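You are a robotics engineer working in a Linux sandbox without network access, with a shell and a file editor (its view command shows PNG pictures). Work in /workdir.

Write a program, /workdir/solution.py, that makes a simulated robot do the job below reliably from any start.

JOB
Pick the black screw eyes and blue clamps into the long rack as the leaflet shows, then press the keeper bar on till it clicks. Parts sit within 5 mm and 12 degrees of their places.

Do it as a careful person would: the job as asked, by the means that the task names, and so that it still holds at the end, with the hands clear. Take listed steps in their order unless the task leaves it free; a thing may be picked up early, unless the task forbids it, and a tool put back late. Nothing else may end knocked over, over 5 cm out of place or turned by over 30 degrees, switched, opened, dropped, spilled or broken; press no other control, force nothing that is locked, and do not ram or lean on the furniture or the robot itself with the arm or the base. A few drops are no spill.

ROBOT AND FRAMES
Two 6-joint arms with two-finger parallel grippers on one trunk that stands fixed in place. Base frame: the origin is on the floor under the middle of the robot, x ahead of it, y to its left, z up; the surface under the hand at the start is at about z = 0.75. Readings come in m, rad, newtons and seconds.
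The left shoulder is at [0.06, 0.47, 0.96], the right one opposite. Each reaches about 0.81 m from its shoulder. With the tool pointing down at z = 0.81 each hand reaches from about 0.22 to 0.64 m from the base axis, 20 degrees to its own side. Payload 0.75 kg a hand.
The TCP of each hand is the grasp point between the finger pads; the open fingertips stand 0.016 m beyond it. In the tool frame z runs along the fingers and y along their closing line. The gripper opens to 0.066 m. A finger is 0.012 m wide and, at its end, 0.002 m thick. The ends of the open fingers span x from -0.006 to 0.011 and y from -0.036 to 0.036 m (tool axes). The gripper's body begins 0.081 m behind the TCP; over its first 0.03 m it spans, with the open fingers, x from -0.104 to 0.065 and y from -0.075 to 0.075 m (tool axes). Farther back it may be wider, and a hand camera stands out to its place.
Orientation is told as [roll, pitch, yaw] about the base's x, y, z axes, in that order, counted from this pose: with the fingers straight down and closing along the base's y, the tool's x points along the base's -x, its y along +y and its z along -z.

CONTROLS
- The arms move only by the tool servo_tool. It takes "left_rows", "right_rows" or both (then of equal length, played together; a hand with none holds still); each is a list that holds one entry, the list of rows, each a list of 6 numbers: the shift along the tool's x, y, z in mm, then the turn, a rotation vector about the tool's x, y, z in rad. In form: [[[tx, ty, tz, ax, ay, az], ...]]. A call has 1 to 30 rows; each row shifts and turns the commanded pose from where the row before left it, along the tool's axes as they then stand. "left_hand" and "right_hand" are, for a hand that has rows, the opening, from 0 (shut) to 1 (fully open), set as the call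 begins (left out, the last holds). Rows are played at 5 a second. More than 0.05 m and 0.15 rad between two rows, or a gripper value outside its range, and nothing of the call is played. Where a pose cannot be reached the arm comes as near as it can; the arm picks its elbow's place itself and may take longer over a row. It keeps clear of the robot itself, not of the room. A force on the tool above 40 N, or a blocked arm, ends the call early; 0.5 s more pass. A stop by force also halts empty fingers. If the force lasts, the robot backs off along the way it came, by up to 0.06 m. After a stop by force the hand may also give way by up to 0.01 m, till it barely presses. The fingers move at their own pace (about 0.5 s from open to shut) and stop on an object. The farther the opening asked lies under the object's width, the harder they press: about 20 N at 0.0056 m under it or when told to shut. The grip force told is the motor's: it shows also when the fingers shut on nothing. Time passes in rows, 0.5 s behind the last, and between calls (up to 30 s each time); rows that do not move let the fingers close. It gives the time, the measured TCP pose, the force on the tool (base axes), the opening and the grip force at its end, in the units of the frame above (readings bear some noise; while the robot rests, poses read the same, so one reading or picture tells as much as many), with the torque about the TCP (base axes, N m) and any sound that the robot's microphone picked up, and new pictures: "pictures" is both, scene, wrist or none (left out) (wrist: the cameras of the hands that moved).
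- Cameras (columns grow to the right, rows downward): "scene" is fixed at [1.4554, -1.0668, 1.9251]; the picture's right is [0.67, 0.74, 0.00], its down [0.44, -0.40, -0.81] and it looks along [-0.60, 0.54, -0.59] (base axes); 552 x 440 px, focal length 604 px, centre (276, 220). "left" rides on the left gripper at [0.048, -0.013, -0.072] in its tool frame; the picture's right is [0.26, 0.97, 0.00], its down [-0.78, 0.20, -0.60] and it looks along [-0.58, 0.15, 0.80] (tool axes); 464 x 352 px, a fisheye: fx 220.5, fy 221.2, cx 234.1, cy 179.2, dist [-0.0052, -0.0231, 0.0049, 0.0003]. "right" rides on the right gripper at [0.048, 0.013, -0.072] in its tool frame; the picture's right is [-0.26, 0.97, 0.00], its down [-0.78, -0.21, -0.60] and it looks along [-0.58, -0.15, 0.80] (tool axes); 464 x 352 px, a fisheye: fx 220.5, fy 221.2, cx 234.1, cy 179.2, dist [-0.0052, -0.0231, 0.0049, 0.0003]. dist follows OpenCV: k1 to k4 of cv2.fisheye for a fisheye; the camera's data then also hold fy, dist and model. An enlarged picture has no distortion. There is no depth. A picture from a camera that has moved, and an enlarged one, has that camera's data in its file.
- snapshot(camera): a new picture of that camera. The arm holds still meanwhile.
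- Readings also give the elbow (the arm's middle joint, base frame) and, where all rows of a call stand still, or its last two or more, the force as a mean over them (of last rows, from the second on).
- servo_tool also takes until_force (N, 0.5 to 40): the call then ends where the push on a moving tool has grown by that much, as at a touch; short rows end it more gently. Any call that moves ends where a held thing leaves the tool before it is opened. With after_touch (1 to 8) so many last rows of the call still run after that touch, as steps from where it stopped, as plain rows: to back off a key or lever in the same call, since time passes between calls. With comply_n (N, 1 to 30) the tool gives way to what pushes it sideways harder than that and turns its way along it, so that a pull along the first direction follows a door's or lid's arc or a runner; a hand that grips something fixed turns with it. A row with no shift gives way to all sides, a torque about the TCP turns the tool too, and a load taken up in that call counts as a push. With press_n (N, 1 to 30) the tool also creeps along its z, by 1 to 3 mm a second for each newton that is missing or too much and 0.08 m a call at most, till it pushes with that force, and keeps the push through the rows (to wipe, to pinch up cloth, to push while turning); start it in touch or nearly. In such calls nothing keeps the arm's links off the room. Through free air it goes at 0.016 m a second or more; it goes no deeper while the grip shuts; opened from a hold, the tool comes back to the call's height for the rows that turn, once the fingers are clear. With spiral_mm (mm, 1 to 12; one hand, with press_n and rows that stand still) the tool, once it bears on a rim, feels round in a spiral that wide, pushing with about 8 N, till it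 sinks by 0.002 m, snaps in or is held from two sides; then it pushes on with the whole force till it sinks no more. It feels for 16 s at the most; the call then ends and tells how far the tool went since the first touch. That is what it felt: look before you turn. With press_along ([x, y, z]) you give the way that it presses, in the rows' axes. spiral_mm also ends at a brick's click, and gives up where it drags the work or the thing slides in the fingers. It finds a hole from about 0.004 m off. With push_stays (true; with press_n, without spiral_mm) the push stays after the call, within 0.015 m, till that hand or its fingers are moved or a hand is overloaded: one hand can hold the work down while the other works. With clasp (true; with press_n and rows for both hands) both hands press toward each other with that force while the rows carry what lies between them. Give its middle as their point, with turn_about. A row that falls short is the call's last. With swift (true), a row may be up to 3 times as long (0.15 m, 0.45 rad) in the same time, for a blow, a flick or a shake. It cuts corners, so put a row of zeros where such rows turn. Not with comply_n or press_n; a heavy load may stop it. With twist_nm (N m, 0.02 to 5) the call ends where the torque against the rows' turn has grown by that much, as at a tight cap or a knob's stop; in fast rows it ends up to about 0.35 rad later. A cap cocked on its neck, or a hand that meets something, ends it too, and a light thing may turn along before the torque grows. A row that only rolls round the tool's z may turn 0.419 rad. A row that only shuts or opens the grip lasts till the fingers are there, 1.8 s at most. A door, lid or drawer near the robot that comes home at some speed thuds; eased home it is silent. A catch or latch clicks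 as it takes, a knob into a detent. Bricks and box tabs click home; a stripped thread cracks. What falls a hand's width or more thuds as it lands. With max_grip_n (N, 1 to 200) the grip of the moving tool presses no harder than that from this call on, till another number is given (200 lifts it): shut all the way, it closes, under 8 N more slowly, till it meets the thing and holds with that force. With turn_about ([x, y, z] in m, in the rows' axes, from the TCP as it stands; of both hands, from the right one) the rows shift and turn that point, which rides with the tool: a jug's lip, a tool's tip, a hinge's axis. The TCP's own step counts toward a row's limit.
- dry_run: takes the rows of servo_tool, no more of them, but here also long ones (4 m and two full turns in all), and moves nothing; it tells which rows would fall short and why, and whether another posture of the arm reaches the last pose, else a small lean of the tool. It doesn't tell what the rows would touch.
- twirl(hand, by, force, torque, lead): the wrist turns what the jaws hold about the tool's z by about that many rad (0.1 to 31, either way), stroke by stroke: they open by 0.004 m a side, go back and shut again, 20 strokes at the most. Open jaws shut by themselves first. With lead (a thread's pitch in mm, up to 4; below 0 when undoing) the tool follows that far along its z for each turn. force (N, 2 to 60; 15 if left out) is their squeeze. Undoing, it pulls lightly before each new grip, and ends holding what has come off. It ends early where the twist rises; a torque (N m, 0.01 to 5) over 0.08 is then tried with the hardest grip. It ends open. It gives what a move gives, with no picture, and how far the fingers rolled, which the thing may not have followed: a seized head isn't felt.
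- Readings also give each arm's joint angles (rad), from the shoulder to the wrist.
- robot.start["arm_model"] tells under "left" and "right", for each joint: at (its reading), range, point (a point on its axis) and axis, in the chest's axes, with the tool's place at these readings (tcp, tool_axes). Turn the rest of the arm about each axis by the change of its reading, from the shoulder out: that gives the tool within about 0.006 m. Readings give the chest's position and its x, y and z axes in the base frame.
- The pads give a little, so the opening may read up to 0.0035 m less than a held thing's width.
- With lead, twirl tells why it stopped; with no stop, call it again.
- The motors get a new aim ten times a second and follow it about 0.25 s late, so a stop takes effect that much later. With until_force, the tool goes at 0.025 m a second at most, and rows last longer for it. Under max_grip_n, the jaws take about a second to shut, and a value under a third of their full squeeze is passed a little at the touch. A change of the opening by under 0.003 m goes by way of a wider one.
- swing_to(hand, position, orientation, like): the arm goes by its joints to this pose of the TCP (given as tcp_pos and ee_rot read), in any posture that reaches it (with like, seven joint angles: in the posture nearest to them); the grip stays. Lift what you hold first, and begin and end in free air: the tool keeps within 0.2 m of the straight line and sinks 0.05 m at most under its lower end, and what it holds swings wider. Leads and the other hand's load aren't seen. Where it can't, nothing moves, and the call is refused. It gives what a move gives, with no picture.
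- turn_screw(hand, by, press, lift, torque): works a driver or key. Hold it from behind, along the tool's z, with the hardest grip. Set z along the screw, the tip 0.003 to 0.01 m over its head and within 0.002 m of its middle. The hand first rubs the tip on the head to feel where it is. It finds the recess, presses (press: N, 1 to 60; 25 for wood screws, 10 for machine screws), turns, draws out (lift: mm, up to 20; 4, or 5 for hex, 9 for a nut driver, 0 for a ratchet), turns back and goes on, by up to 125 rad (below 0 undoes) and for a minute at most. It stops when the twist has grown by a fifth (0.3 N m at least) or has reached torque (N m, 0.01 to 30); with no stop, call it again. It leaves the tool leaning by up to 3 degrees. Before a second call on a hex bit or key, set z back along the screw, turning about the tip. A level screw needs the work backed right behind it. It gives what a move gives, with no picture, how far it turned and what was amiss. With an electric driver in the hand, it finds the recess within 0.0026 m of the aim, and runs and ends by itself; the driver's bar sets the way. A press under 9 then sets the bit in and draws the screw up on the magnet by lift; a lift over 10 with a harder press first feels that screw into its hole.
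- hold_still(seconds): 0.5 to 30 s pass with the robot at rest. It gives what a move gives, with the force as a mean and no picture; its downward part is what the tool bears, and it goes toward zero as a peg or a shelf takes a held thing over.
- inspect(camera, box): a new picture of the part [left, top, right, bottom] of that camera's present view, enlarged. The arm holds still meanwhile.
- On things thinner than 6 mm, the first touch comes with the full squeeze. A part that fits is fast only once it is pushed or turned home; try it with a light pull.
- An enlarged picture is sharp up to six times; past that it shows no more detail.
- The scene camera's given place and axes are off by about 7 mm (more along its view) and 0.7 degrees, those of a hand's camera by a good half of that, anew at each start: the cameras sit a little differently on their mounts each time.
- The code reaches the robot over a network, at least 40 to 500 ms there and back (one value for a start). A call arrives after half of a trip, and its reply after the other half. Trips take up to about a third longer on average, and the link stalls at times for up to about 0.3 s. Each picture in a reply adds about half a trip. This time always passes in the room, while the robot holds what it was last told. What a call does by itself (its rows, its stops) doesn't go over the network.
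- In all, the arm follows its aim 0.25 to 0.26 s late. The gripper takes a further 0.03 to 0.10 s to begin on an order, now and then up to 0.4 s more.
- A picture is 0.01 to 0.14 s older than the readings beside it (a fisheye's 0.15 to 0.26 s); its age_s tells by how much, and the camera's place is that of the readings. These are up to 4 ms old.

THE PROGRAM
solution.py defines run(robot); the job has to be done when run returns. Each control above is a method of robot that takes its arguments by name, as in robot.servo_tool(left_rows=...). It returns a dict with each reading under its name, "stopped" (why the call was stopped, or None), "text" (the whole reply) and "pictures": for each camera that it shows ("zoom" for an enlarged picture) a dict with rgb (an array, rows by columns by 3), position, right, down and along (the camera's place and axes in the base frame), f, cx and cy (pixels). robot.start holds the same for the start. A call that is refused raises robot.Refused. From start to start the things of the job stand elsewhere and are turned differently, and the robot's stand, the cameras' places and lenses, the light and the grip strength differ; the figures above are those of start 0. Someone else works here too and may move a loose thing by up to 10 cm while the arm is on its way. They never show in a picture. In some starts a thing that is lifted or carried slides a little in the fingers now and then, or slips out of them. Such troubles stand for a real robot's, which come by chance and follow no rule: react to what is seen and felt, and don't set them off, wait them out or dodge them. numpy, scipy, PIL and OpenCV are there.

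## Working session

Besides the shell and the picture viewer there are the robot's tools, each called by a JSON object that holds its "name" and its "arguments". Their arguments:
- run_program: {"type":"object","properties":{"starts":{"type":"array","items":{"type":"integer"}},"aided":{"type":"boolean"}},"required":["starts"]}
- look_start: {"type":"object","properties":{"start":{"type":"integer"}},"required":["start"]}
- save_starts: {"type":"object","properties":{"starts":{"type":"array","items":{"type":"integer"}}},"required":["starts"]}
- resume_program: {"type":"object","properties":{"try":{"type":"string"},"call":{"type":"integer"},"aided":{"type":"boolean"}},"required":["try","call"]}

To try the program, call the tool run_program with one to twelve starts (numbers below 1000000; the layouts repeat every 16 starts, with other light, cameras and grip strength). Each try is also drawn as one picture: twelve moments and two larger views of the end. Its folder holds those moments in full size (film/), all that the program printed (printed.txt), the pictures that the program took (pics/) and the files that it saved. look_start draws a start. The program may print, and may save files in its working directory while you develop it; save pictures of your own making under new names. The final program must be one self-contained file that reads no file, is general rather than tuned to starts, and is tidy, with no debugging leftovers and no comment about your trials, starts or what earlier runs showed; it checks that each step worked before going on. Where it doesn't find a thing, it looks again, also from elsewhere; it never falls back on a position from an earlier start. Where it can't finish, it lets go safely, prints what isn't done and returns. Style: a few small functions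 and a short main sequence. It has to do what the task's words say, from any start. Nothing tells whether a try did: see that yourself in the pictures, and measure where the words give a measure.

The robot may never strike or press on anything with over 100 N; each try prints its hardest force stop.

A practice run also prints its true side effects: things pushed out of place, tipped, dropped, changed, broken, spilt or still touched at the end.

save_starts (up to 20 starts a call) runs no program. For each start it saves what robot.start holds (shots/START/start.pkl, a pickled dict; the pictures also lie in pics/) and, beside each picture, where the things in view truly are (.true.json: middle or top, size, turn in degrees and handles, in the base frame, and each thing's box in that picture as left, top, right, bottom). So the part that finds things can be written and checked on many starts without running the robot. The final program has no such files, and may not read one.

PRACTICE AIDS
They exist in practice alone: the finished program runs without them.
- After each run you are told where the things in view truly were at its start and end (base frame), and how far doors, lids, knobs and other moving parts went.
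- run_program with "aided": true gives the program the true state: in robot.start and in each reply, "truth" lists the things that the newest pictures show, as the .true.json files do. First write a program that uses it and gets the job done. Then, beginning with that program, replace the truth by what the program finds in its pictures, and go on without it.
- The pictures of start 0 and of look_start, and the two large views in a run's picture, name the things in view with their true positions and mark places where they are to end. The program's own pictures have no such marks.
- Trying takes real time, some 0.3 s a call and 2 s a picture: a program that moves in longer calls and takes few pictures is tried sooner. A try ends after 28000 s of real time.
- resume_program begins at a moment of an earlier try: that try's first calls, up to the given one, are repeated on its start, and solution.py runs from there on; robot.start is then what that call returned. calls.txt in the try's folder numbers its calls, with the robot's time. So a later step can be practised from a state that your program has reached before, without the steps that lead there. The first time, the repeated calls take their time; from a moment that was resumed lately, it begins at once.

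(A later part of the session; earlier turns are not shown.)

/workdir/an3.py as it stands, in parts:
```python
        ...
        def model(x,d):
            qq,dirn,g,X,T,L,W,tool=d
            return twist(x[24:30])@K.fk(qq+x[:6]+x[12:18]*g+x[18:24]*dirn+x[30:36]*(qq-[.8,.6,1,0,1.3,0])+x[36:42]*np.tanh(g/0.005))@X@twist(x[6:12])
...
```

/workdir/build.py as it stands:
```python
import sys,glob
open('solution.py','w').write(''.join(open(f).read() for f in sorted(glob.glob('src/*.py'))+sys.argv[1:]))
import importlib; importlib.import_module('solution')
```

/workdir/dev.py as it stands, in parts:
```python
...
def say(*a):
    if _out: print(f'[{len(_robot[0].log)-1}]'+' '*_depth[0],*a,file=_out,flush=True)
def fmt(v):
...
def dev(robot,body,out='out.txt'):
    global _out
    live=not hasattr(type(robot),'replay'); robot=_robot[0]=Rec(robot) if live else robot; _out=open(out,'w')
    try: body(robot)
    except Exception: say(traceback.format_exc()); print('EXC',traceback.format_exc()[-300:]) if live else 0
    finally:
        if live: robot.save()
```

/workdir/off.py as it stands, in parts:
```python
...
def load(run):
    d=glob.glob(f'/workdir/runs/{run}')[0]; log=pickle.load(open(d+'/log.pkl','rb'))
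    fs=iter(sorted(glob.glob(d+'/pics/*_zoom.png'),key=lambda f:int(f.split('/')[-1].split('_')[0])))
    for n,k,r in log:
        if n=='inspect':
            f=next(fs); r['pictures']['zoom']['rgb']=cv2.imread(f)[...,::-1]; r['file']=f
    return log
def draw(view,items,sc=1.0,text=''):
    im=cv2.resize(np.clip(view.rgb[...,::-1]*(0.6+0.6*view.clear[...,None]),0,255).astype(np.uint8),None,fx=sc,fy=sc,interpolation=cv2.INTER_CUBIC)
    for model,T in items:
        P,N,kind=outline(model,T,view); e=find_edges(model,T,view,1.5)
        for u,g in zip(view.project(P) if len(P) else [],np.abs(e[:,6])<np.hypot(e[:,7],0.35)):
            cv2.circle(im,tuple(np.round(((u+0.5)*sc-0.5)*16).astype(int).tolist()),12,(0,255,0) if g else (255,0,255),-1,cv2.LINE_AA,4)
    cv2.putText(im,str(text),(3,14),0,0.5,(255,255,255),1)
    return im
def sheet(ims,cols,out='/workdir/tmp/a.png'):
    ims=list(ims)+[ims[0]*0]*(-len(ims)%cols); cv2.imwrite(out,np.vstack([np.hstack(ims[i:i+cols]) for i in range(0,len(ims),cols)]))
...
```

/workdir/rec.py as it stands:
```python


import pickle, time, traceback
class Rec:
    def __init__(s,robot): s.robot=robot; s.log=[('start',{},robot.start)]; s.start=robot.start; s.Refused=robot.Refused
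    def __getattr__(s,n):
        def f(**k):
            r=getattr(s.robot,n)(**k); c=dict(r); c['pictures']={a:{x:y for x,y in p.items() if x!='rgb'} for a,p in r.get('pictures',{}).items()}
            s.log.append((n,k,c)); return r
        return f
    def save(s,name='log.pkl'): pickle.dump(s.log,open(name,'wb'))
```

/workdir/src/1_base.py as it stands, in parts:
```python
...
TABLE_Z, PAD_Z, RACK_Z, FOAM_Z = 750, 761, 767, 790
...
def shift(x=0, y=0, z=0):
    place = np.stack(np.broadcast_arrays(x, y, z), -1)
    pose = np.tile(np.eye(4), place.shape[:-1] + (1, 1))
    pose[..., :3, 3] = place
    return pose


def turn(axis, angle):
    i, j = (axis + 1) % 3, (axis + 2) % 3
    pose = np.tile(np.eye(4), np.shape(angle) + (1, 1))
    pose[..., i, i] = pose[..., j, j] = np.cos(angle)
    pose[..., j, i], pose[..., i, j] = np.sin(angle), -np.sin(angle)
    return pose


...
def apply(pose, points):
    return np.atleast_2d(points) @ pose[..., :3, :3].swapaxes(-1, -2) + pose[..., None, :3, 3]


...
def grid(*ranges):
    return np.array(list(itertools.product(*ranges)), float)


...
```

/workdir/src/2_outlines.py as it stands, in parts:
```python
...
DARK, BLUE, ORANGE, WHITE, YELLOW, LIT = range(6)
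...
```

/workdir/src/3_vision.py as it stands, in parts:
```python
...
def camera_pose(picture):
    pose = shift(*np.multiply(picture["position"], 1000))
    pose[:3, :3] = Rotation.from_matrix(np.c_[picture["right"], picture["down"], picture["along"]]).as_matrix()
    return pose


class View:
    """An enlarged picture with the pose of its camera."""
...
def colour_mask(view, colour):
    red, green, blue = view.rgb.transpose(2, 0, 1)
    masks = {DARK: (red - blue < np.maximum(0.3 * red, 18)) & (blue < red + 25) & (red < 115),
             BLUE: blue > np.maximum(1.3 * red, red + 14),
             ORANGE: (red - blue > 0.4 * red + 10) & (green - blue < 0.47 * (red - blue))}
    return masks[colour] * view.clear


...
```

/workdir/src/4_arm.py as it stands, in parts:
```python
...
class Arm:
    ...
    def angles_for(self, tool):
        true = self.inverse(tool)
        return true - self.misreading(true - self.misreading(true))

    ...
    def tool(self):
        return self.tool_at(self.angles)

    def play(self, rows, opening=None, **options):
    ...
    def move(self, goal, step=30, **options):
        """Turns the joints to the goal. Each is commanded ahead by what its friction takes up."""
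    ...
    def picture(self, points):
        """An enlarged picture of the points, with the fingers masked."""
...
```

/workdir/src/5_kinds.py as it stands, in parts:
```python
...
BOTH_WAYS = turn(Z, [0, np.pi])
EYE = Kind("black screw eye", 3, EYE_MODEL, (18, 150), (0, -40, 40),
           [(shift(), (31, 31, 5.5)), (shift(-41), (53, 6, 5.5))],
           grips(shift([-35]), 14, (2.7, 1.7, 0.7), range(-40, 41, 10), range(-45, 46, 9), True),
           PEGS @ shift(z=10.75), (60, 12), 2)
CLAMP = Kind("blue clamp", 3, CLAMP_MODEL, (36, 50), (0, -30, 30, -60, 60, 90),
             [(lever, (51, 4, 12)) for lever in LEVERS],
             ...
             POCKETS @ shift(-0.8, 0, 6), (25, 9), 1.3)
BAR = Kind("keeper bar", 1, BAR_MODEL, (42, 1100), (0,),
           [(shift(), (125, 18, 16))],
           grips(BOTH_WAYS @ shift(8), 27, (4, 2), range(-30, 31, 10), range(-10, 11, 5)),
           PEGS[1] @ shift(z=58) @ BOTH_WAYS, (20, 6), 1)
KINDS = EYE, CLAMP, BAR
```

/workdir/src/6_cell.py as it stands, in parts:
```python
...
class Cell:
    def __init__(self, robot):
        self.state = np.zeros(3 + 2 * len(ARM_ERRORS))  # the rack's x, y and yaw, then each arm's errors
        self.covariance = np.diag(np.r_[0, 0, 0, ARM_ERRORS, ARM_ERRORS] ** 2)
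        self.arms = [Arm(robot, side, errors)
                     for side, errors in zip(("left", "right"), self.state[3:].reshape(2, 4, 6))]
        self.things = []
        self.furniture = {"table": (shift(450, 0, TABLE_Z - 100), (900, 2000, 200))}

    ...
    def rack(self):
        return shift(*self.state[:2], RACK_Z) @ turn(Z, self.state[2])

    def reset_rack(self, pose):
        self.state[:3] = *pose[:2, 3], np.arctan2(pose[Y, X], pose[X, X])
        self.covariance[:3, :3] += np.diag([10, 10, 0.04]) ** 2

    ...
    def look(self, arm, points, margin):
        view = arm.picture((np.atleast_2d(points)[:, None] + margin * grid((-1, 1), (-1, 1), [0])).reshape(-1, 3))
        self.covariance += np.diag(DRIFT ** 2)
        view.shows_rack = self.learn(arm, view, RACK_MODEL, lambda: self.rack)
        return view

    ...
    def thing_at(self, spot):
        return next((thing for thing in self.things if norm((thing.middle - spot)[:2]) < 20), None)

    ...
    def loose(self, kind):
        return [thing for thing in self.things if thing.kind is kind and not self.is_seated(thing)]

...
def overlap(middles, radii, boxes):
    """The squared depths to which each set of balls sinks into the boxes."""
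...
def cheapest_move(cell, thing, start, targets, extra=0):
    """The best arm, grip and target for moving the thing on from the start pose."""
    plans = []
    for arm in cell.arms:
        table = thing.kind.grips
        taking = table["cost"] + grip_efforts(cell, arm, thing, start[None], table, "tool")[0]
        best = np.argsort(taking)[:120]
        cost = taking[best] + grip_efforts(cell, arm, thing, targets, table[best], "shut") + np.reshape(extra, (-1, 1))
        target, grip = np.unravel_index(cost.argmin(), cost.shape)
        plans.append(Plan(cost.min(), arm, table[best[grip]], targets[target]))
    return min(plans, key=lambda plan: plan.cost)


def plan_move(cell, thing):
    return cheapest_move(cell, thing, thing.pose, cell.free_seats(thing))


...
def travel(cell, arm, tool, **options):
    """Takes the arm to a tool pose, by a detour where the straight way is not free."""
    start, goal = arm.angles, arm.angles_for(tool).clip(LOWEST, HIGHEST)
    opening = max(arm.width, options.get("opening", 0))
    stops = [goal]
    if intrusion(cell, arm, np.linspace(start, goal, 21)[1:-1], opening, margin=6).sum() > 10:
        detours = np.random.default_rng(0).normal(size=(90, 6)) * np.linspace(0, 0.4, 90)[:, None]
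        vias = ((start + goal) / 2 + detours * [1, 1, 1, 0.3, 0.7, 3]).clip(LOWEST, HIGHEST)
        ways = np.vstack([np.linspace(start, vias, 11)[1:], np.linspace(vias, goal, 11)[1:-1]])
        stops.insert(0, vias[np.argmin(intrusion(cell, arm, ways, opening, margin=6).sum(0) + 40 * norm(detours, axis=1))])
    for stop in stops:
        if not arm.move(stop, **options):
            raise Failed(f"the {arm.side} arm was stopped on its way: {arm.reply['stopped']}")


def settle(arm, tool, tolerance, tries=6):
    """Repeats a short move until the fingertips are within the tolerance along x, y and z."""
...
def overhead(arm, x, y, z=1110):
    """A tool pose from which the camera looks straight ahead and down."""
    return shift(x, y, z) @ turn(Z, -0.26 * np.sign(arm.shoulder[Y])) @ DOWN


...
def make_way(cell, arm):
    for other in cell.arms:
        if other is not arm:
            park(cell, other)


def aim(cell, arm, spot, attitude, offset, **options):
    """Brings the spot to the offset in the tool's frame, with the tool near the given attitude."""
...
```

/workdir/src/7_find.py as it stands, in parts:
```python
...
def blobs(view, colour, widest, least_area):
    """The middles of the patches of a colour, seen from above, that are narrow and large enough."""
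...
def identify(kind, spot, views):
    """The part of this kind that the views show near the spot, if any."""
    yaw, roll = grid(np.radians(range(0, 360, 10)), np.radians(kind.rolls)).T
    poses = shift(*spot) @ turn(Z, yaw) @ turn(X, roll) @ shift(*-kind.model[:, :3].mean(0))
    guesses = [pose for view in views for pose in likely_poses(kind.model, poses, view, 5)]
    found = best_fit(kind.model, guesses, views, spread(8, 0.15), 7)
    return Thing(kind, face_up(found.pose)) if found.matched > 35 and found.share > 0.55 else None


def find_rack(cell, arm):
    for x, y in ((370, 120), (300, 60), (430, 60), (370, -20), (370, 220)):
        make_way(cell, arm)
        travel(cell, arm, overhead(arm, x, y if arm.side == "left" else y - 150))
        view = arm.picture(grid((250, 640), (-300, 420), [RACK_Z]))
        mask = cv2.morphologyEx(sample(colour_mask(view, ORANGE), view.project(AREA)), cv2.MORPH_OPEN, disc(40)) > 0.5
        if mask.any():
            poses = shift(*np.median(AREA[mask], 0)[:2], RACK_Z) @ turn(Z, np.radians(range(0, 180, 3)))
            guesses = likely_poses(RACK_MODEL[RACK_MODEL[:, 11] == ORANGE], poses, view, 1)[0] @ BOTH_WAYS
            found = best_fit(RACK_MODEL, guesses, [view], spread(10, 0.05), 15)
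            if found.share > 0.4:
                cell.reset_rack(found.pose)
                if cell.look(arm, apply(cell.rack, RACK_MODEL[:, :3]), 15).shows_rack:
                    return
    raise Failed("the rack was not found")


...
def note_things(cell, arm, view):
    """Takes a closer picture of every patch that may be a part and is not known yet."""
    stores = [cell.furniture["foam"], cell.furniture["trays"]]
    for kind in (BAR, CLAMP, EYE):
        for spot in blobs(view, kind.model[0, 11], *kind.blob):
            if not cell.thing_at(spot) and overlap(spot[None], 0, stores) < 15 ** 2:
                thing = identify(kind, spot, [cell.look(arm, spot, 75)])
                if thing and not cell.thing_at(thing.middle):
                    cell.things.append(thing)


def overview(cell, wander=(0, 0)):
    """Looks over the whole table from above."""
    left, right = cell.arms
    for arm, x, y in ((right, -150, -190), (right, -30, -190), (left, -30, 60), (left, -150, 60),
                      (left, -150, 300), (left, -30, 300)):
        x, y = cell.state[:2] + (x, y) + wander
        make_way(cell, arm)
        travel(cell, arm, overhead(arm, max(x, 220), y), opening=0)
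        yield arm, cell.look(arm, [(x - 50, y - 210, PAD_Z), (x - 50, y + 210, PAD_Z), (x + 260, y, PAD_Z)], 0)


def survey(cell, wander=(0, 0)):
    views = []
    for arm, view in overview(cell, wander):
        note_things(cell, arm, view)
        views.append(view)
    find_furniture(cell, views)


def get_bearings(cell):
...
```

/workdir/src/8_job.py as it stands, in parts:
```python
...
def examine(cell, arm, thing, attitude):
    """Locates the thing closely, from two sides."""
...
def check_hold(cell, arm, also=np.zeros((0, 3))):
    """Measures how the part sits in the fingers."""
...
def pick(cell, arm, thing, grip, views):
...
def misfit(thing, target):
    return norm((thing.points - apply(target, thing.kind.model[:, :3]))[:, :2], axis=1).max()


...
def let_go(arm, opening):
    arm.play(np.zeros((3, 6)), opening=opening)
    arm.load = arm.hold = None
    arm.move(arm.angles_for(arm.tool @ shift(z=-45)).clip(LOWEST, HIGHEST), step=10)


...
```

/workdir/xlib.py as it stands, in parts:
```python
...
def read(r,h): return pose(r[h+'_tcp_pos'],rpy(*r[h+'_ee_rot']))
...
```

```bash
cd /workdir && grep -v settle runs/015_start5/out.txt | cut -c1-170 | head -40; echo; cat runs/015_start8/out.txt | cut -c1-400 | awk 'NR<25 || NR>55'
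```

```text
[6] find_rack <435.3 172.9 767.0|0.8 0.0 0.0>n594 s0.89 
[20] find_furniture leaflet<374.6 -386.9 752.0|-1.7 0.0 0.0> pad<381.0 166.7 737.7|1.1 0.3 0.2> foam<737.0 -14.5 759.9|-0.3 0.0 0.0> 
[20] calibrate L
[32] calibrate R
[45] survey
[48]  identify clamp [290.7 -54.8 764. ] ok fit<294.3 -54.0 764.5|5.2 3.0 2.4> n69 s0.76 
[49]  identify clamp [331.7 -83.6 764. ] NO fit<350.9 -85.8 762.8|176.2 5.5 95.2> n12 s0.44 
[50]  identify eye [270.6  69.9 764. ] ok fit<264.0 73.3 772.6|132.2 -0.4 7.4> n115 s0.91 
[51]  identify eye [ 284.6 -196.3  764. ] NO fit<292.0 -186.5 762.3|80.0 -0.2 -0.3> n4 s0.03 
[54]  identify clamp [349.8 -93.  764. ] ok fit<347.2 -91.1 764.7|150.4 2.3 -2.3> n69 s0.78 
[55]  identify clamp [401.7 -41.4 764. ] ok fit<414.9 -38.7 770.2|21.9 0.7 2.8> n47 s0.81 
[56]  identify eye [ 283.8 -193.1  764. ] NO fit<288.8 -232.4 761.6|-70.5 7.7 61.3> n14 s0.12 
[60]  identify bar [470.2  86.1 764. ] ok fit<467.5 86.3 765.6|-88.2 0.6 -3.3> n147 s0.95 
[61]  identify eye [296.  317.3 764. ] ok fit<291.4 328.0 765.6|112.3 -5.4 14.9> n112 s0.90 
[62]  identify eye [313.3 413.7 764. ] ok fit<315.5 407.1 762.2|-74.2 -0.4 -2.2> n119 s0.95 
[63]  identify eye [511.3 416.9 764. ] NO fit<514.3 413.4 764.0|90.0 0.0 40.0> n0 s0.00 
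[64]  identify eye [512.2 503.5 764. ] NO fit<511.3 503.9 760.1|-87.1 5.3 -67.5> n38 s0.38 
[67]  identify bar [512.3 469.6 764. ] NO fit<519.5 449.4 759.9|-86.1 5.4 -0.7> n51 s0.32 
[68]  identify eye [511.8 470.6 764. ] NO fit<509.7 449.4 758.3|-85.9 5.5 -56.1> n38 s0.38 
[71]  identify bar [427.7 640.7 764. ] NO fit<404.6 651.9 765.9|0.1 -0.1 21.4> n69 s0.45 
[72]  identify eye [428.3 640.6 764. ] NO fit<423.6 644.0 768.4|-177.6 -5.8 67.5> n46 s0.50 
[75]  identify bar [462.9 644.6 764. ] NO fit<442.4 651.6 766.5|-179.8 -0.5 -20.9> n67 s0.46 
[76]  identify eye [461.2 644.6 764. ] NO fit<461.9 644.3 767.0|-177.7 -5.9 67.1> n49 s0.50 
[77]  identify eye [509.8 406.5 764. ] NO fit<512.8 413.0 764.0|-90.0 0.0 -40.0> n0 s0.00 
[78]  identify eye [518.  506.8 764. ] NO fit<510.2 506.9 759.2|-85.2 11.2 -68.2> n44 s0.47 
[79]  identify eye [511.2 563.9 764. ] ok fit<501.4 557.1 781.2|93.7 -9.4 68.2> n54 s0.56 
[79]  find_furniture leaflet<373.1 -385.5 752.7|-0.5 0.0 0.1> pad<378.6 167.4 737.8|1.8 0.4 0.1> foam<737.0 -11.0 759.8|0.5 -0.0 0.0> 
[79] rack <425.9 169.8 767.0|1.7 0.0 0.0>
[79] transfer eye<264.0 73.3 772.6|132.2 -0.4 7.4>
[79]  plan_move plan 0.2 L grip<-35.0 0.0 -2.7|0.0 0.0 -0.0> to<450.7 211.6 777.8|1.7 0.0 0.0> 
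[83]  identify eye [273.8  62.5 772.4] ok fit<266.0 77.2 763.7|132.7 0.6 -2.1> n198 s0.79 
[83]  plan_move plan 0.0 L grip<-35.0 0.0 -2.7|0.0 0.0 -0.0> to<451.0 211.8 777.8|1.7 0.0 0.0> 
[83]  pick L eye<266.0 77.2 763.7|132.7 0.6 -2.1>
[91]   check_hold w4.8 grip<-34.6 0.2 -3.8|-2.6 -1.2 -0.9> n84 s0.92 rack n134 s0.92 
[91]  place L <451.0 211.8 777.8|1.7 0.0 0.0>
[93]   check_hold w4.8 grip<-34.6 0.2 -3.7|-2.7 -1.5 -1.2> n85 s0.92 rack n450 s0.89 
[97]   check_hold w4.8 grip<-34.7 0.4 -3.9|-3.1 -1.9 -1.1> n71 s0.76 rack n192 s0.69 
[97]   misfit 0.70 <0.5 -0.2 1.5|0.2 0.2 -0.1> 
[97]  let_go L 14.00
[103]  identify eye [436.9 211.2 779.3] ok fit<451.0 211.5 778.1|0.8 -0.4 -2.8> n194 s0.78 

[6] find_rack <431.4 177.1 767.0|-1.5 0.0 0.0>n614 s0.91 
[20] find_furniture leaflet<377.9 -385.7 752.6|-1.3 0.0 0.1> pad<387.4 181.1 739.9|-0.8 0.3 -0.1> foam<733.2 0.5 760.1|-0.2 0.0 0.0> 
[20] calibrate L
[32] calibrate R
[45] survey
[48]  identify clamp [300.  191.6 764. ] ok fit<302.5 185.9 773.8|34.5 2.2 -3.2> n64 s0.77 
[49]  identify clamp [305.2  49.9 764. ] ok fit<301.7 48.7 765.4|179.0 25.0 -21.7> n66 s0.72 
[50]  identify clamp [340.1 -88.1 764. ] ok fit<351.1 -86.2 767.2|-1.9 5.8 2.7> n59 s0.91 
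[51]  identify eye [150.9 121.2 764. ] NO fit<168.7 80.7 764.2|-89.6 0.0 79.1> n23 s0.24 
[52]  identify eye [ 292.  -192.9  764. ] NO fit<303.3 -186.7 762.1|70.0 0.1 -0.3> n4 s0.03 
[55]  identify bar [477.9 144.5 764. ] ok fit<468.6 103.6 773.1|-90.1 -0.6 -2.1> n99 s0.92 
[56]  identify eye [ 291.9 -184.2  764. ] NO fit<295.3 -185.7 763.2|81.9 -0.9 -38.9> n9 s0.07 
[60]  identify eye [303.6 422.3 764. ] ok fit<305.1 435.9 760.5|82.0 -0.3 0.8> n117 s0.94 
[61]  identify eye [423.7 438.7 764. ] ok fit<418.9 432.4 761.1|-127.8 -0.5 -0.2> n112 s0.90 
[62]  identify eye [506.2 506.9 764. ] NO fit<503.9 515.3 761.1|90.2 0.4 69.3> n24 s0.28 
[65]  identify bar [157.7 253.1 764. ] NO fit<130.7 235.1 764.0|90.0 0.0 0.0> n0 s0.00 
[66]  identify clamp [614.5 646.2 764. ] NO fit<605.5 623.2 764.0|90.0 0.0 30.0> n0 s0.00 
[67]  identify eye [503.2 412.6 764. ] NO fit<517.2 436.7 759.8|86.1 5.5 55.8> n34 s0.41 
[68]  identify eye [504.5 544.2 764. ] NO fit<499.2 538.9 765.1|-89.6 -0.3 -57.0> n49 s0.51 
[71]  identify bar [159.4 471.1 764. ] NO fit<153.4 447.1 764.0|90.0 0.0 0.0> n0 s0.00 
[72]  identify bar [444.8 638.7 764. ] NO fit<473.1 653.5 764.8|-179.5 -1.9 -19.5> n69 s0.45 
[73]  identify eye [446.2 638.7 764. ] NO fit<404.7 648.9 759.1|177.4 5.2 68.0> n46 s0.49 
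[74]  identify eye [505.9 403.4 764. ] NO fit<518.0 394.6 761.0|-86.0 5.5 -55.0> n29 s0.48 
[77]  identify bar [475.9 644.5 764. ] NO fit<509.4 651.4 766.8|-0.2 -0.3 20.1> n68 s0.47 
[114]  identify eye [427.8 443.8 761. ] ok fit<420.7 430.4 762.7|-127.9 -0.2 -1.9> n233 s0.92 
[114]  plan_move plan 0.0 L grip<-35.0 0.0 -2.7|0.0 0.0 -0.0> to<457.6 269.6 777.8|-0.1 0.0 0.0> 
[114]  pick L eye<420.7 430.4 762.7|-127.9 -0.2 -1.9>
[116]   settle True x1 z797 [-1.7 -1.  -0.1] 
[119]   settle True x2 z788 [1.4 0.3 1.1] 
[120]   settle True x1 z775 [ 1.2 -0.6  0.1] 
[122]   settle True x1 z805 [-1.6 -0.2 -1.1] 
[123]   check_hold w4.8 grip<-35.1 0.1 -3.4|-2.0 -1.1 -0.7> n88 s0.95 rack n0 s0.00 
[123]  place L <457.6 269.6 777.8|-0.1 0.0 0.0>
[126]   check_hold w4.8 grip<-35.2 0.2 -3.6|-2.3 -1.7 -1.0> n84 s0.90 rack n462 s0.84 
[127]   settle True x1 z850 [0.6 0.2 0.5] 
[128]   settle True x1 z802 [0.8 0.1 0.8] 
[129]   settle True x1 z788 [ 0.6 -1.1  2. ] 
[130]   check_hold w4.8 grip<-35.3 0.5 -3.5|-2.9 -2.2 -1.4> n73 s0.78 rack n162 s0.54 
[130]   misfit 1.46 <0.4 -0.8 0.6|0.6 0.0 0.1> 
[130]  let_go L 14.00
[136]  identify eye [443.3 268.5 778.3] ok fit<457.8 269.2 778.1|-0.8 0.5 -1.0> n201 s0.80 
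[136] SEATED True <26.3 87.4 11.1|-0.7 0.5 -1.0>
[136] transfer clamp<302.5 185.9 773.8|34.5 2.2 -3.2>
[136]  plan_move plan 0.0 L grip<-17.4 13.1 -0.5|-14.7 0.0 -0.0> to<413.9 160.0 773.0|-0.1 0.0 0.0> 
[140]  identify clamp [299.2 183.6 774. ] ok fit<305.9 187.0 766.9|33.8 0.4 -0.5> n140 s0.74 
[140]  plan_move plan 0.0 L grip<-17.4 13.1 -0.5|-14.7 0.0 -0.0> to<414.1 160.0 773.0|-0.0 0.0 0.0> 
[140]  pick L clamp<305.9 187.0 766.9|33.8 0.4 -0.5>
[142]   settle True x1 z804 [ 1.  -1.6 -0.3] 
[144]   settle True x1 z795 [ 0.8 -1.   0.5] 
[145]   settle True x1 z782 [ 0.  -0.5  0.8] 
[147]   settle True x1 z812 [ 1.3 -1.4  2.5] 
[148]   check_hold w2.3 grip<-17.6 13.5 -1.8|-15.3 -0.5 -1.4> n50 s0.71 rack n71 s0.77 
[148]  place L <414.1 160.0 773.0|-0.0 0.0 0.0>
[150]   check_hold w2.3 grip<-16.3 14.3 0.4|-15.1 1.0 8.3> n56 s0.82 rack n238 s0.74 
[152]   settle True x2 z814 [-0.7 -0.5  0.1] 
[155]   settle True x3 z798 [ 0.9 -0.3 -0.3] 
[156]   settle True x1 z787 [ 0.4 -1.1  2.9] 
[157]   check_hold w2.3 grip<-16.6 14.4 0.1|-15.1 0.0 9.0> n64 s0.93 rack n135 s0.69 
[157]   misfit 1.09 <0.5 -0.8 1.5|0.2 1.1 -0.8> 
[157]  let_go L 11.00
[163]  identify clamp [410.2 159.3 774.6] ok fit<413.7 161.1 773.2|0.0 -0.9 -2.1> n138 s0.74 
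[163] SEATED True <-16.6 -21.4 6.2|0.2 -0.9 -2.1>
[163] transfer clamp<301.7 48.7 765.4|179.0 25.0 -21.7>
[163]  plan_move plan 2.3 L grip<-17.4 -13.1 0.4|14.7 -10.0 -0.0> to<412.6 106.7 773.0|-0.2 0.0 0.0> 
[167]  identify clamp [305.4  48.7 767.1] ok fit<304.1 49.4 766.4|-175.9 -1.2 0.5> n152 s0.83 
[167]  plan_move plan 0.0 L grip<-17.4 13.1 -0.5|-14.7 0.0 -0.0> to<412.7 106.5 773.0|-0.1 0.0 0.0> 
[167]  pick L clamp<304.1 49.4 766.4|-175.9 -1.2 0.5>
[170]   settle True x2 z803 [-0.7 -0.   0.4] 
[172]   settle True x1 z794 [-0.1  1.3 -0.6] 
[173]   settle True x1 z781 [ 0.5  0.8 -0.2] 
[175]   settle True x1 z810 [-0.3  1.3 -1.9] 
[176]   check_hold w2.2 grip<-16.5 14.7 2.0|-16.6 6.5 1.9> n44 s0.64 rack n0 s0.00 
[176]  place L <412.7 106.5 773.0|-0.1 0.0 0.0>
[178]   check_hold w2.2 grip<-15.6 14.7 1.8|-15.6 4.0 7.0> n42 s0.62 rack n212 s0.65 
[179]   settle True x1 z815 [-0.7 -1.2  0.1] 
[180]   settle True x1 z799 [-0.8  0.5  0. ] 
[181]   settle True x1 z789 [-0.8  0.8  3.2] 
[182]   check_hold w2.2 grip<-15.6 14.8 1.5|-15.8 2.6 7.8> n64 s0.94 rack n140 s0.59 
[182]   misfit 1.35 <-0.8 1.0 1.7|0.2 1.7 -0.3> 
[183]   settle True x1 z799 [-0.  -0.5 -3. ] 
[184]   settle True x1 z789 [-0.7  0.2  0.4] 
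[185]   check_hold w2.2 grip<-15.7 14.8 1.2|-15.2 1.3 8.3> n64 s0.90 rack n128 s0.57 
[185]   misfit 1.15 <-0.9 -0.1 -1.1|-0.8 1.4 -0.5> 
[185]  let_go L 11.00
[191]  identify clamp [407.4 106.5 772. ] ok fit<412.3 107.2 773.7|-0.2 -1.6 -3.8> n136 s0.74 
[191] SEATED True <-17.6 -75.2 6.7|0.1 -1.6 -3.8>
[191] transfer clamp<351.1 -86.2 767.2|-1.9 5.8 2.7>
[191]  plan_move plan 2.0 R grip<-17.4 -13.0 0.3|16.5 -9.8 -10.2> to<412.2 52.6 773.0|-0.2 0.0 0.0> 
[197]  identify clamp [347.  -86.1 767.6] ok fit<354.2 -81.5 772.2|-1.6 -0.5 -1.1> n133 s0.70 
[197]  plan_move plan 1.0 L grip<-17.4 13.1 0.4|-14.7 -10.0 -0.0> to<412.2 52.6 773.0|-0.2 0.0 0.0> 
[199]  pick L clamp<354.2 -81.5 772.2|-1.6 -0.5 -1.1>
[203]   settle True x2 z808 [ 0.8  0.3 -3.5] 
[207]   settle True x3 z799 [ 0.3  0.6 -2.6] 
[210]   settle True x3 z786 [-0.4  0.4 -1.2] 
[212]   settle True x1 z815 [-1.3  2.9 -3.1] 
[213]   check_hold w2.3 grip<-17.6 14.0 3.1|-16.6 -5.8 7.2> n44 s0.59 rack n0 s0.00 
[213]  place L <412.2 52.6 773.0|-0.2 0.0 0.0>
[215]   check_hold w2.3 grip<-18.2 13.6 1.5|-15.8 -7.1 0.0> n42 s0.57 rack n152 s0.60 
[217]   settle True x2 z814 [-0.1 -0.4 -0.2] 
[220]   settle True x3 z798 [0.1 0.6 0.8] 
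[221]   settle True x1 z788 [ 0.9 -1.3  3.1] 
[222]   check_hold w2.3 grip<-17.4 14.0 5.0|-16.7 -1.0 8.7> n73 s0.96 rack n117 s0.75 
[222]   misfit 3.00 <-0.0 -1.8 1.6|0.6 -3.7 -10.5> 
[226]   settle True x4 z802 [-0.5  0.5  1.4] 
[227]   settle True x1 z792 [ 1.8 -2.3  3. ] 
[228]   check_hold w2.3 grip<-17.5 14.1 5.5|-16.5 0.3 8.7> n73 s0.97 rack n97 s0.61 
[228]   misfit 3.29 <2.0 -2.4 1.7|-0.1 -1.8 -0.5> 
[229]   settle True x1 z803 [ 0.3 -0.5  1.1] 
[230]   settle True x1 z792 [ 1.  -1.9  2.9] 
[231]   check_hold w2.3 grip<-17.5 14.2 5.6|-16.5 1.0 8.2> n73 s0.97 rack n104 s0.64 
[231]   misfit 2.61 <1.1 -2.2 1.6|-0.3 -0.9 -0.2> 
[233]   settle True x2 z803 [-0.1  0.  -0. ] 
[234]   settle True x1 z793 [0.6 0.4 1.6] 
[235]   check_hold w2.3 grip<-18.0 14.3 5.2|-15.8 0.1 8.1> n74 s0.96 rack n111 s0.68 
[235]   misfit 1.07 <0.9 0.1 0.3|-0.5 0.3 0.3> 
[235]  let_go L 11.00
[241]  identify clamp [409.5  52.2 773.3] ok fit<413.9 52.7 772.7|-0.2 -1.0 -1.9> n135 s0.74 
[241] SEATED True <-16.3 -129.3 5.7|-0.0 -1.0 -1.9>
[241] plan_move plan 0.0 L grip<8.0 0.0 -4.0|0.0 0.0 -0.0> to<456.9 269.8 825.0|-0.2 0.0 0.0> 
[246] identify bar [468.6 103.6 773.1] ok fit<466.6 101.1 772.4|89.6 -0.2 2.3> n282 s0.95 
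[246] plan_move plan 0.0 L grip<8.0 0.0 -4.0|0.0 0.0 -0.0> to<457.4 269.4 825.0|-0.2 0.0 0.0> 
[246] pick L bar<466.6 101.1 772.4|89.6 -0.2 2.3>
[248]  settle True x1 z806 [ 0.3 -1.7 -1.4] 
[250]  settle True x1 z796 [-0.2  0.6 -2.4] 
[251]  settle True x1 z783 [-0.4 -0.   0.6] 
[253]  settle True x1 z814 [-0.2  1.5 -1.2] 
[254]  check_hold w17.2 grip<8.0 0.9 -4.4|-0.1 1.2 -0.1> n75 s1.00 rack n91 s0.53 
[254] place L <457.4 269.4 825.0|-0.2 0.0 0.0>
[256]  check_hold w17.2 grip<7.7 0.8 -4.5|-0.2 1.7 -0.2> n62 s0.79 rack n290 s0.50 
[257]  settle True x1 z856 [-0.6 -1.2 -1.1] 
[258]  settle True x1 z842 [-0.9  0.3  0.5] 
[259]  settle True x1 z835 [-0.2  0.  -0.1] 
[260]  check_hold w17.2 grip<7.5 1.0 -4.3|-0.6 2.9 1.3> n68 s0.82 rack n257 s0.50 
[260]  misfit 1.24 <0.3 -0.2 -1.8|0.7 -1.1 -1.3> 
[262]  settle True x2 z842 [-0.9 -0.2 -1. ] 
[263]  settle True x1 z835 [ 0.1 -0.6 -0.3] 
[264]  check_hold w17.2 grip<7.5 1.0 -4.3|-0.7 3.2 1.4> n68 s0.81 rack n252 s0.48 
[264]  misfit 0.82 <0.3 -0.5 -1.7|0.2 -0.3 -0.2> 
[265] 5 ['time: 398.4', "left joints allow a turn about the tool's z of: [0.349, -5.76]", 'heard: snap'] [-0.3, -0.4, 10.8] <461.7 269.4 822.9|179.0 -2.9 -1.1>
[266] check_hold w17.2 grip<7.5 2.1 -3.3|-0.3 3.1 6.3> n80 s0.95 rack n238 s0.49 
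[266] misfit 2.57 <0.3 -1.6 -14.1|0.2 -0.2 -5.2> 
[267] 10 ['time: 400.9', "left joints allow a turn about the tool's z of: [0.349, -5.76]"] [-0.5, 0.1, 11.8] <462.2 269.3 822.9|179.0 -2.7 -1.1>
[268] check_hold w17.2 grip<7.5 2.2 -3.3|-0.4 3.6 6.9> n77 s0.92 rack n240 s0.49 
[268] misfit 2.97 <0.5 -1.7 -14.2|0.3 -0.8 -5.8> 
[269] 15 ['time: 403.4', "left joints allow a turn about the tool's z of: [0.349, -5.76]"] [-1.0, -0.1, 16.2] <462.9 268.9 823.3|179.0 -2.5 -0.9>
[270] check_hold w17.2 grip<7.5 2.2 -3.3|-0.4 4.0 6.9> n80 s0.93 rack n238 s0.49 
[270] misfit 3.44 <0.7 -2.0 -14.0|0.4 -1.4 -5.9> 
[271] 20 ['time: 405.9', "left joints allow a turn about the tool's z of: [0.349, -5.76]"] [-4.2, 2.0, 21.0] <463.7 268.6 823.4|179.0 -2.3 -0.8>
[272] check_hold w17.2 grip<7.6 2.2 -3.1|-0.4 4.1 6.7> n84 s0.88 rack n233 s0.49 
[272] misfit 3.73 <1.0 -2.2 -14.2|0.5 -1.7 -5.9> 
[273] 25 ['time: 408.4', "left joints allow a turn about the tool's z of: [0.349, -5.76]"] [-4.3, 2.4, 26.9] <464.4 268.5 822.9|178.9 -1.9 -0.7>
[274] check_hold w17.2 grip<7.7 2.2 -2.9|-0.5 4.7 6.7> n70 s0.93 rack n234 s0.49 
[274] misfit 4.07 <1.0 -2.2 -14.9|0.7 -2.7 -6.0> 
[275] 30 ['time: 411.0', "left joints allow a turn about the tool's z of: [0.349, -5.76]"] [-7.6, 3.9, 32.6] <465.5 267.8 822.7|178.9 -1.6 -0.4>
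[276] check_hold w17.2 grip<7.6 2.3 -2.9|-0.4 4.3 6.8> n72 s0.95 rack n226 s0.49 
[276] misfit 4.44 <1.3 -2.6 -15.1|0.6 -2.7 -6.4> 
[276] let_go L 30
[283] identify bar [460.6 266.1 809.9] ok fit<460.2 268.3 813.9|-1.3 0.1 -2.3> n229 s0.81 
```

View /workdir/runs/015_start8/film.png

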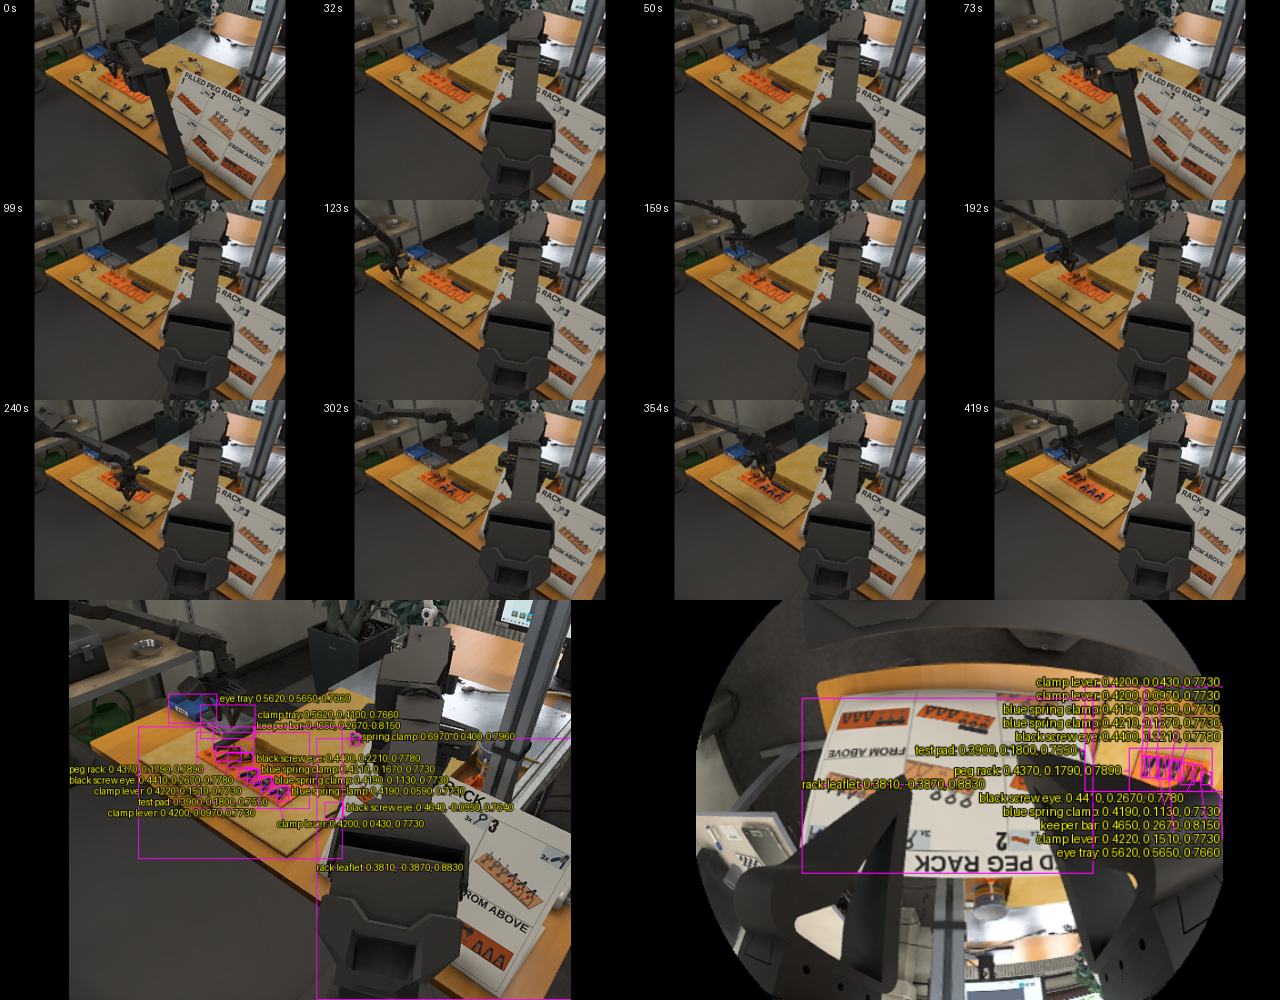

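```bash
cd /workdir
cat > an14.py <<'E'
from off import *
log=load('015_start8')
ims=[]
for i in (47,54,59,64,71,77):
    n,k,r=log[i]; print(i,n)
    p=r['pictures']['zoom']; v=View(p,camera_pose(p))
    im=draw(v,[],1,i); m=colour_mask(v,DARK)>0.5
    im2=im.copy(); im2[m]=(255,0,255)
    ims+= [im]
    print([b.round() for b in blobs(v,DARK,*EYE.blob)])
sheet(ims,3)
E
python an14.py
```

```text
47 inspect
[array([289., 205., 764.]), array([ 298., -174.,  764.])]
54 inspect
[array([ 299., -174.,  764.]), array([313.,  62., 764.]), array([343., -74., 764.])]
59 inspect
[array([304., 390., 764.]), array([421., 405., 764.]), array([477.,  84., 764.]), array([480.,   4., 764.]), array([497., 467., 764.]), array([716.,  20., 764.])]
64 inspect
[array([150., 335., 764.]), array([292., 390., 764.]), array([312.,  12., 764.]), array([406., 403., 764.]), array([476., 497., 764.]), array([482., 379., 764.])]
71 inspect
[]
77 inspect
[array([520., 573., 764.])]
```

View /workdir/tmp/a.png

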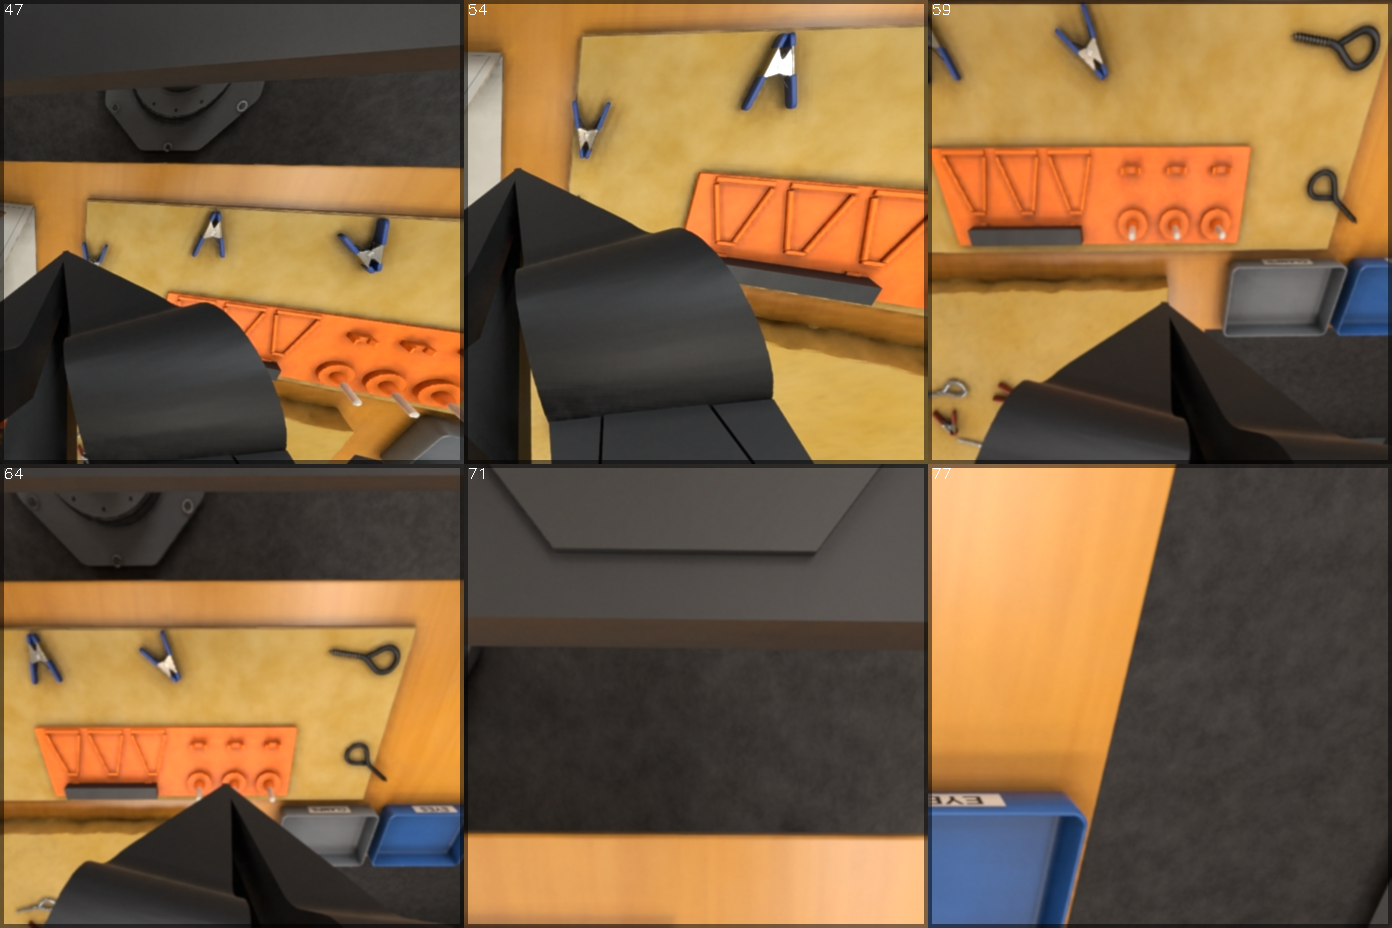

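```bash
cd /workdir && python - <<'E'
p='src/7_find.py'; s=open(p).read()
a=s.index("def overview"); b=s.index("def survey")
s=s[:a]+'''def overview(cell, wander=(0, 0)):
    """Looks over the whole table from above."""
    left, right = cell.arms
    for arm, x, y in ((right, -110, -260), (right, 0, -260), (left, 0, 0), (left, -110, 0),
                      (left, -110, 260), (left, 0, 260)):
        yield arm, look_down(cell, arm, *cell.state[:2] + (x, y) + wander, 200)


'''+s[b:]
s=s.replace('''def find_rack(cell, arm):
    for x, y in ((370, 120), (300, 60), (430, 60), (370, -20), (370, 220)):
        make_way(cell, arm)
        travel(cell, arm, overhead(arm, x, y if arm.side == "left" else y - 150))
        view = arm.picture(grid((250, 640), (-300, 420), [RACK_Z]))
''','''def look_down(cell, arm, x, y, margin):
    aim(cell, arm, (x, y, PAD_Z), overhead(arm, x, y), (-20, 0, 340), opening=None if arm.load else 0)
    return cell.look(arm, (x, y, PAD_Z), margin)


def find_rack(cell, arm):
    cell.forget_rack()
    for x, y in ((420, 90), (360, 60), (480, 60), (420, -20), (420, 200)):
        view = look_down(cell, arm, x, y, 330)
''')
s=s.replace('''    for arm in cell.arms:
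        arm.move(arm.angles_for(overhead(arm, *arm.tool[:2, 3])), opening=0)
''','')
s=s.replace('''    stores = [cell.furniture["foam"], cell.furniture["trays"]]
''','').replace('''            if not cell.thing_at(spot) and overlap(spot[None], 0, stores) < 15 ** 2:
''','''            stored = overlap(spot[None], 12, [cell.furniture["trays"]]) + overlap(spot[None], -15, [cell.furniture["foam"]])
            if not stored and not cell.thing_at(spot):
''').replace("found.matched > 35 and found.share > 0.55","found.matched > kind.blob[2] and found.share > 0.55").replace("*kind.blob)","*kind.blob[:2])")
open(p,'w').write(s)
p='src/6_cell.py'; s=open(p).read()
s=s.replace('''(900, 2000, 200))}''','''(900, 2000, 200)),
                          "leaflet": (shift(450, 0, TABLE_Z), (400, 2000, 540))}''')
s=s.replace('''    def reset_rack(''','''    def forget_rack(self):
        self.state[:2] = 1e4

    def reset_rack(''')
s=s.replace('options.get("opening", 0)','options.get("opening") or 0')
open(p,'w').write(s)
p='src/5_kinds.py'; s=open(p).read()
s=s.replace("(18, 150)","(18, 150, 65)").replace("(36, 50)","(36, 50, 35)").replace("(42, 1100)","(42, 1100, 75)")
s=s.replace("PEGS[1] @ shift(z=58) @ BOTH_WAYS, (20, 6), 1)","PEGS[1] @ shift(z=48) @ turn(Z, [-np.pi / 2, np.pi / 2]), (30, 16), 1)")
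open(p,'w').write(s)
E
cat > e10.py <<'E'
def body(robot):
    global cell
    cell=Cell(robot); get_bearings(cell); say('rack',fmt(cell.rack))
    thing=cell.loose(BAR)[0]
    plan = plan_move(cell, thing)
    views = examine(cell, plan.arm, thing, thing.pose @ plan.grip["tool"])
    plan = plan_move(cell, thing); arm=plan.arm
    pick(cell, plan.arm, thing, plan.grip, views)
    seat = inv(cell.rack) @ plan.target
    def over(h,d=(0,0,0)): return shift(z=h) @ cell.rack @ shift(*d[:2]) @ seat @ turn(Z,np.radians(d[2])) @ inv(arm.hold)
    def truth():
        r=robot.snapshot(camera=arm.side)
        say('   TRUE',[(t['name'],t['centre'],t.get('yaw'),t.get('tilt')) for t in r['truth'] if t['name'] in('keeper bar','peg rack')] if isinstance(r['truth'],list) else str(r['truth'])[:1500])
    travel(cell, arm, over(45)); check_hold(cell, arm, apply(plan.target, thing.kind.model[:, :3])); truth()
    ds=[(6,0,0),(4,0,0),(-3,0,0),(2,0,0),(-2,0,0),(0,0,0)] if cell.state[1]>175 else [(0,6,0),(0,4,0),(0,-3,0),(0,2,0),(0,-2,0),(0,0,0)]
    for d in ds:
        say('OFFSET',str(d))
        settle(arm,over(15,d),(0.8,0.8,3)); check_hold(cell,arm); misfit(thing,cell.rack@seat)
        settle(arm,over(4,d),10); say(arm.reply['text'].split('\n')[-1][:60]); check_hold(cell,arm); misfit(thing,cell.rack@seat); truth()
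    for f in (2,5,10,15,20,25):
        arm.play(np.zeros((8,6)),press_n=f); t=arm.reply['text']; say(f,[l for l in t.split('\n') if not l.startswith(('left','right','chest'))],arm.reply[arm.side+'_contact_force'],fmt(arm.tool),arm.reply.get('heard'))
        check_hold(cell,arm); misfit(thing,cell.rack@seat); truth()
        if 'heard' in t: break
    let_go(arm,30); examine(cell,arm,thing,arm.tool)
def run(robot): dev(robot,body)
E
python build.py rec.py dev.py e10.py
```

```text
(no output)
```

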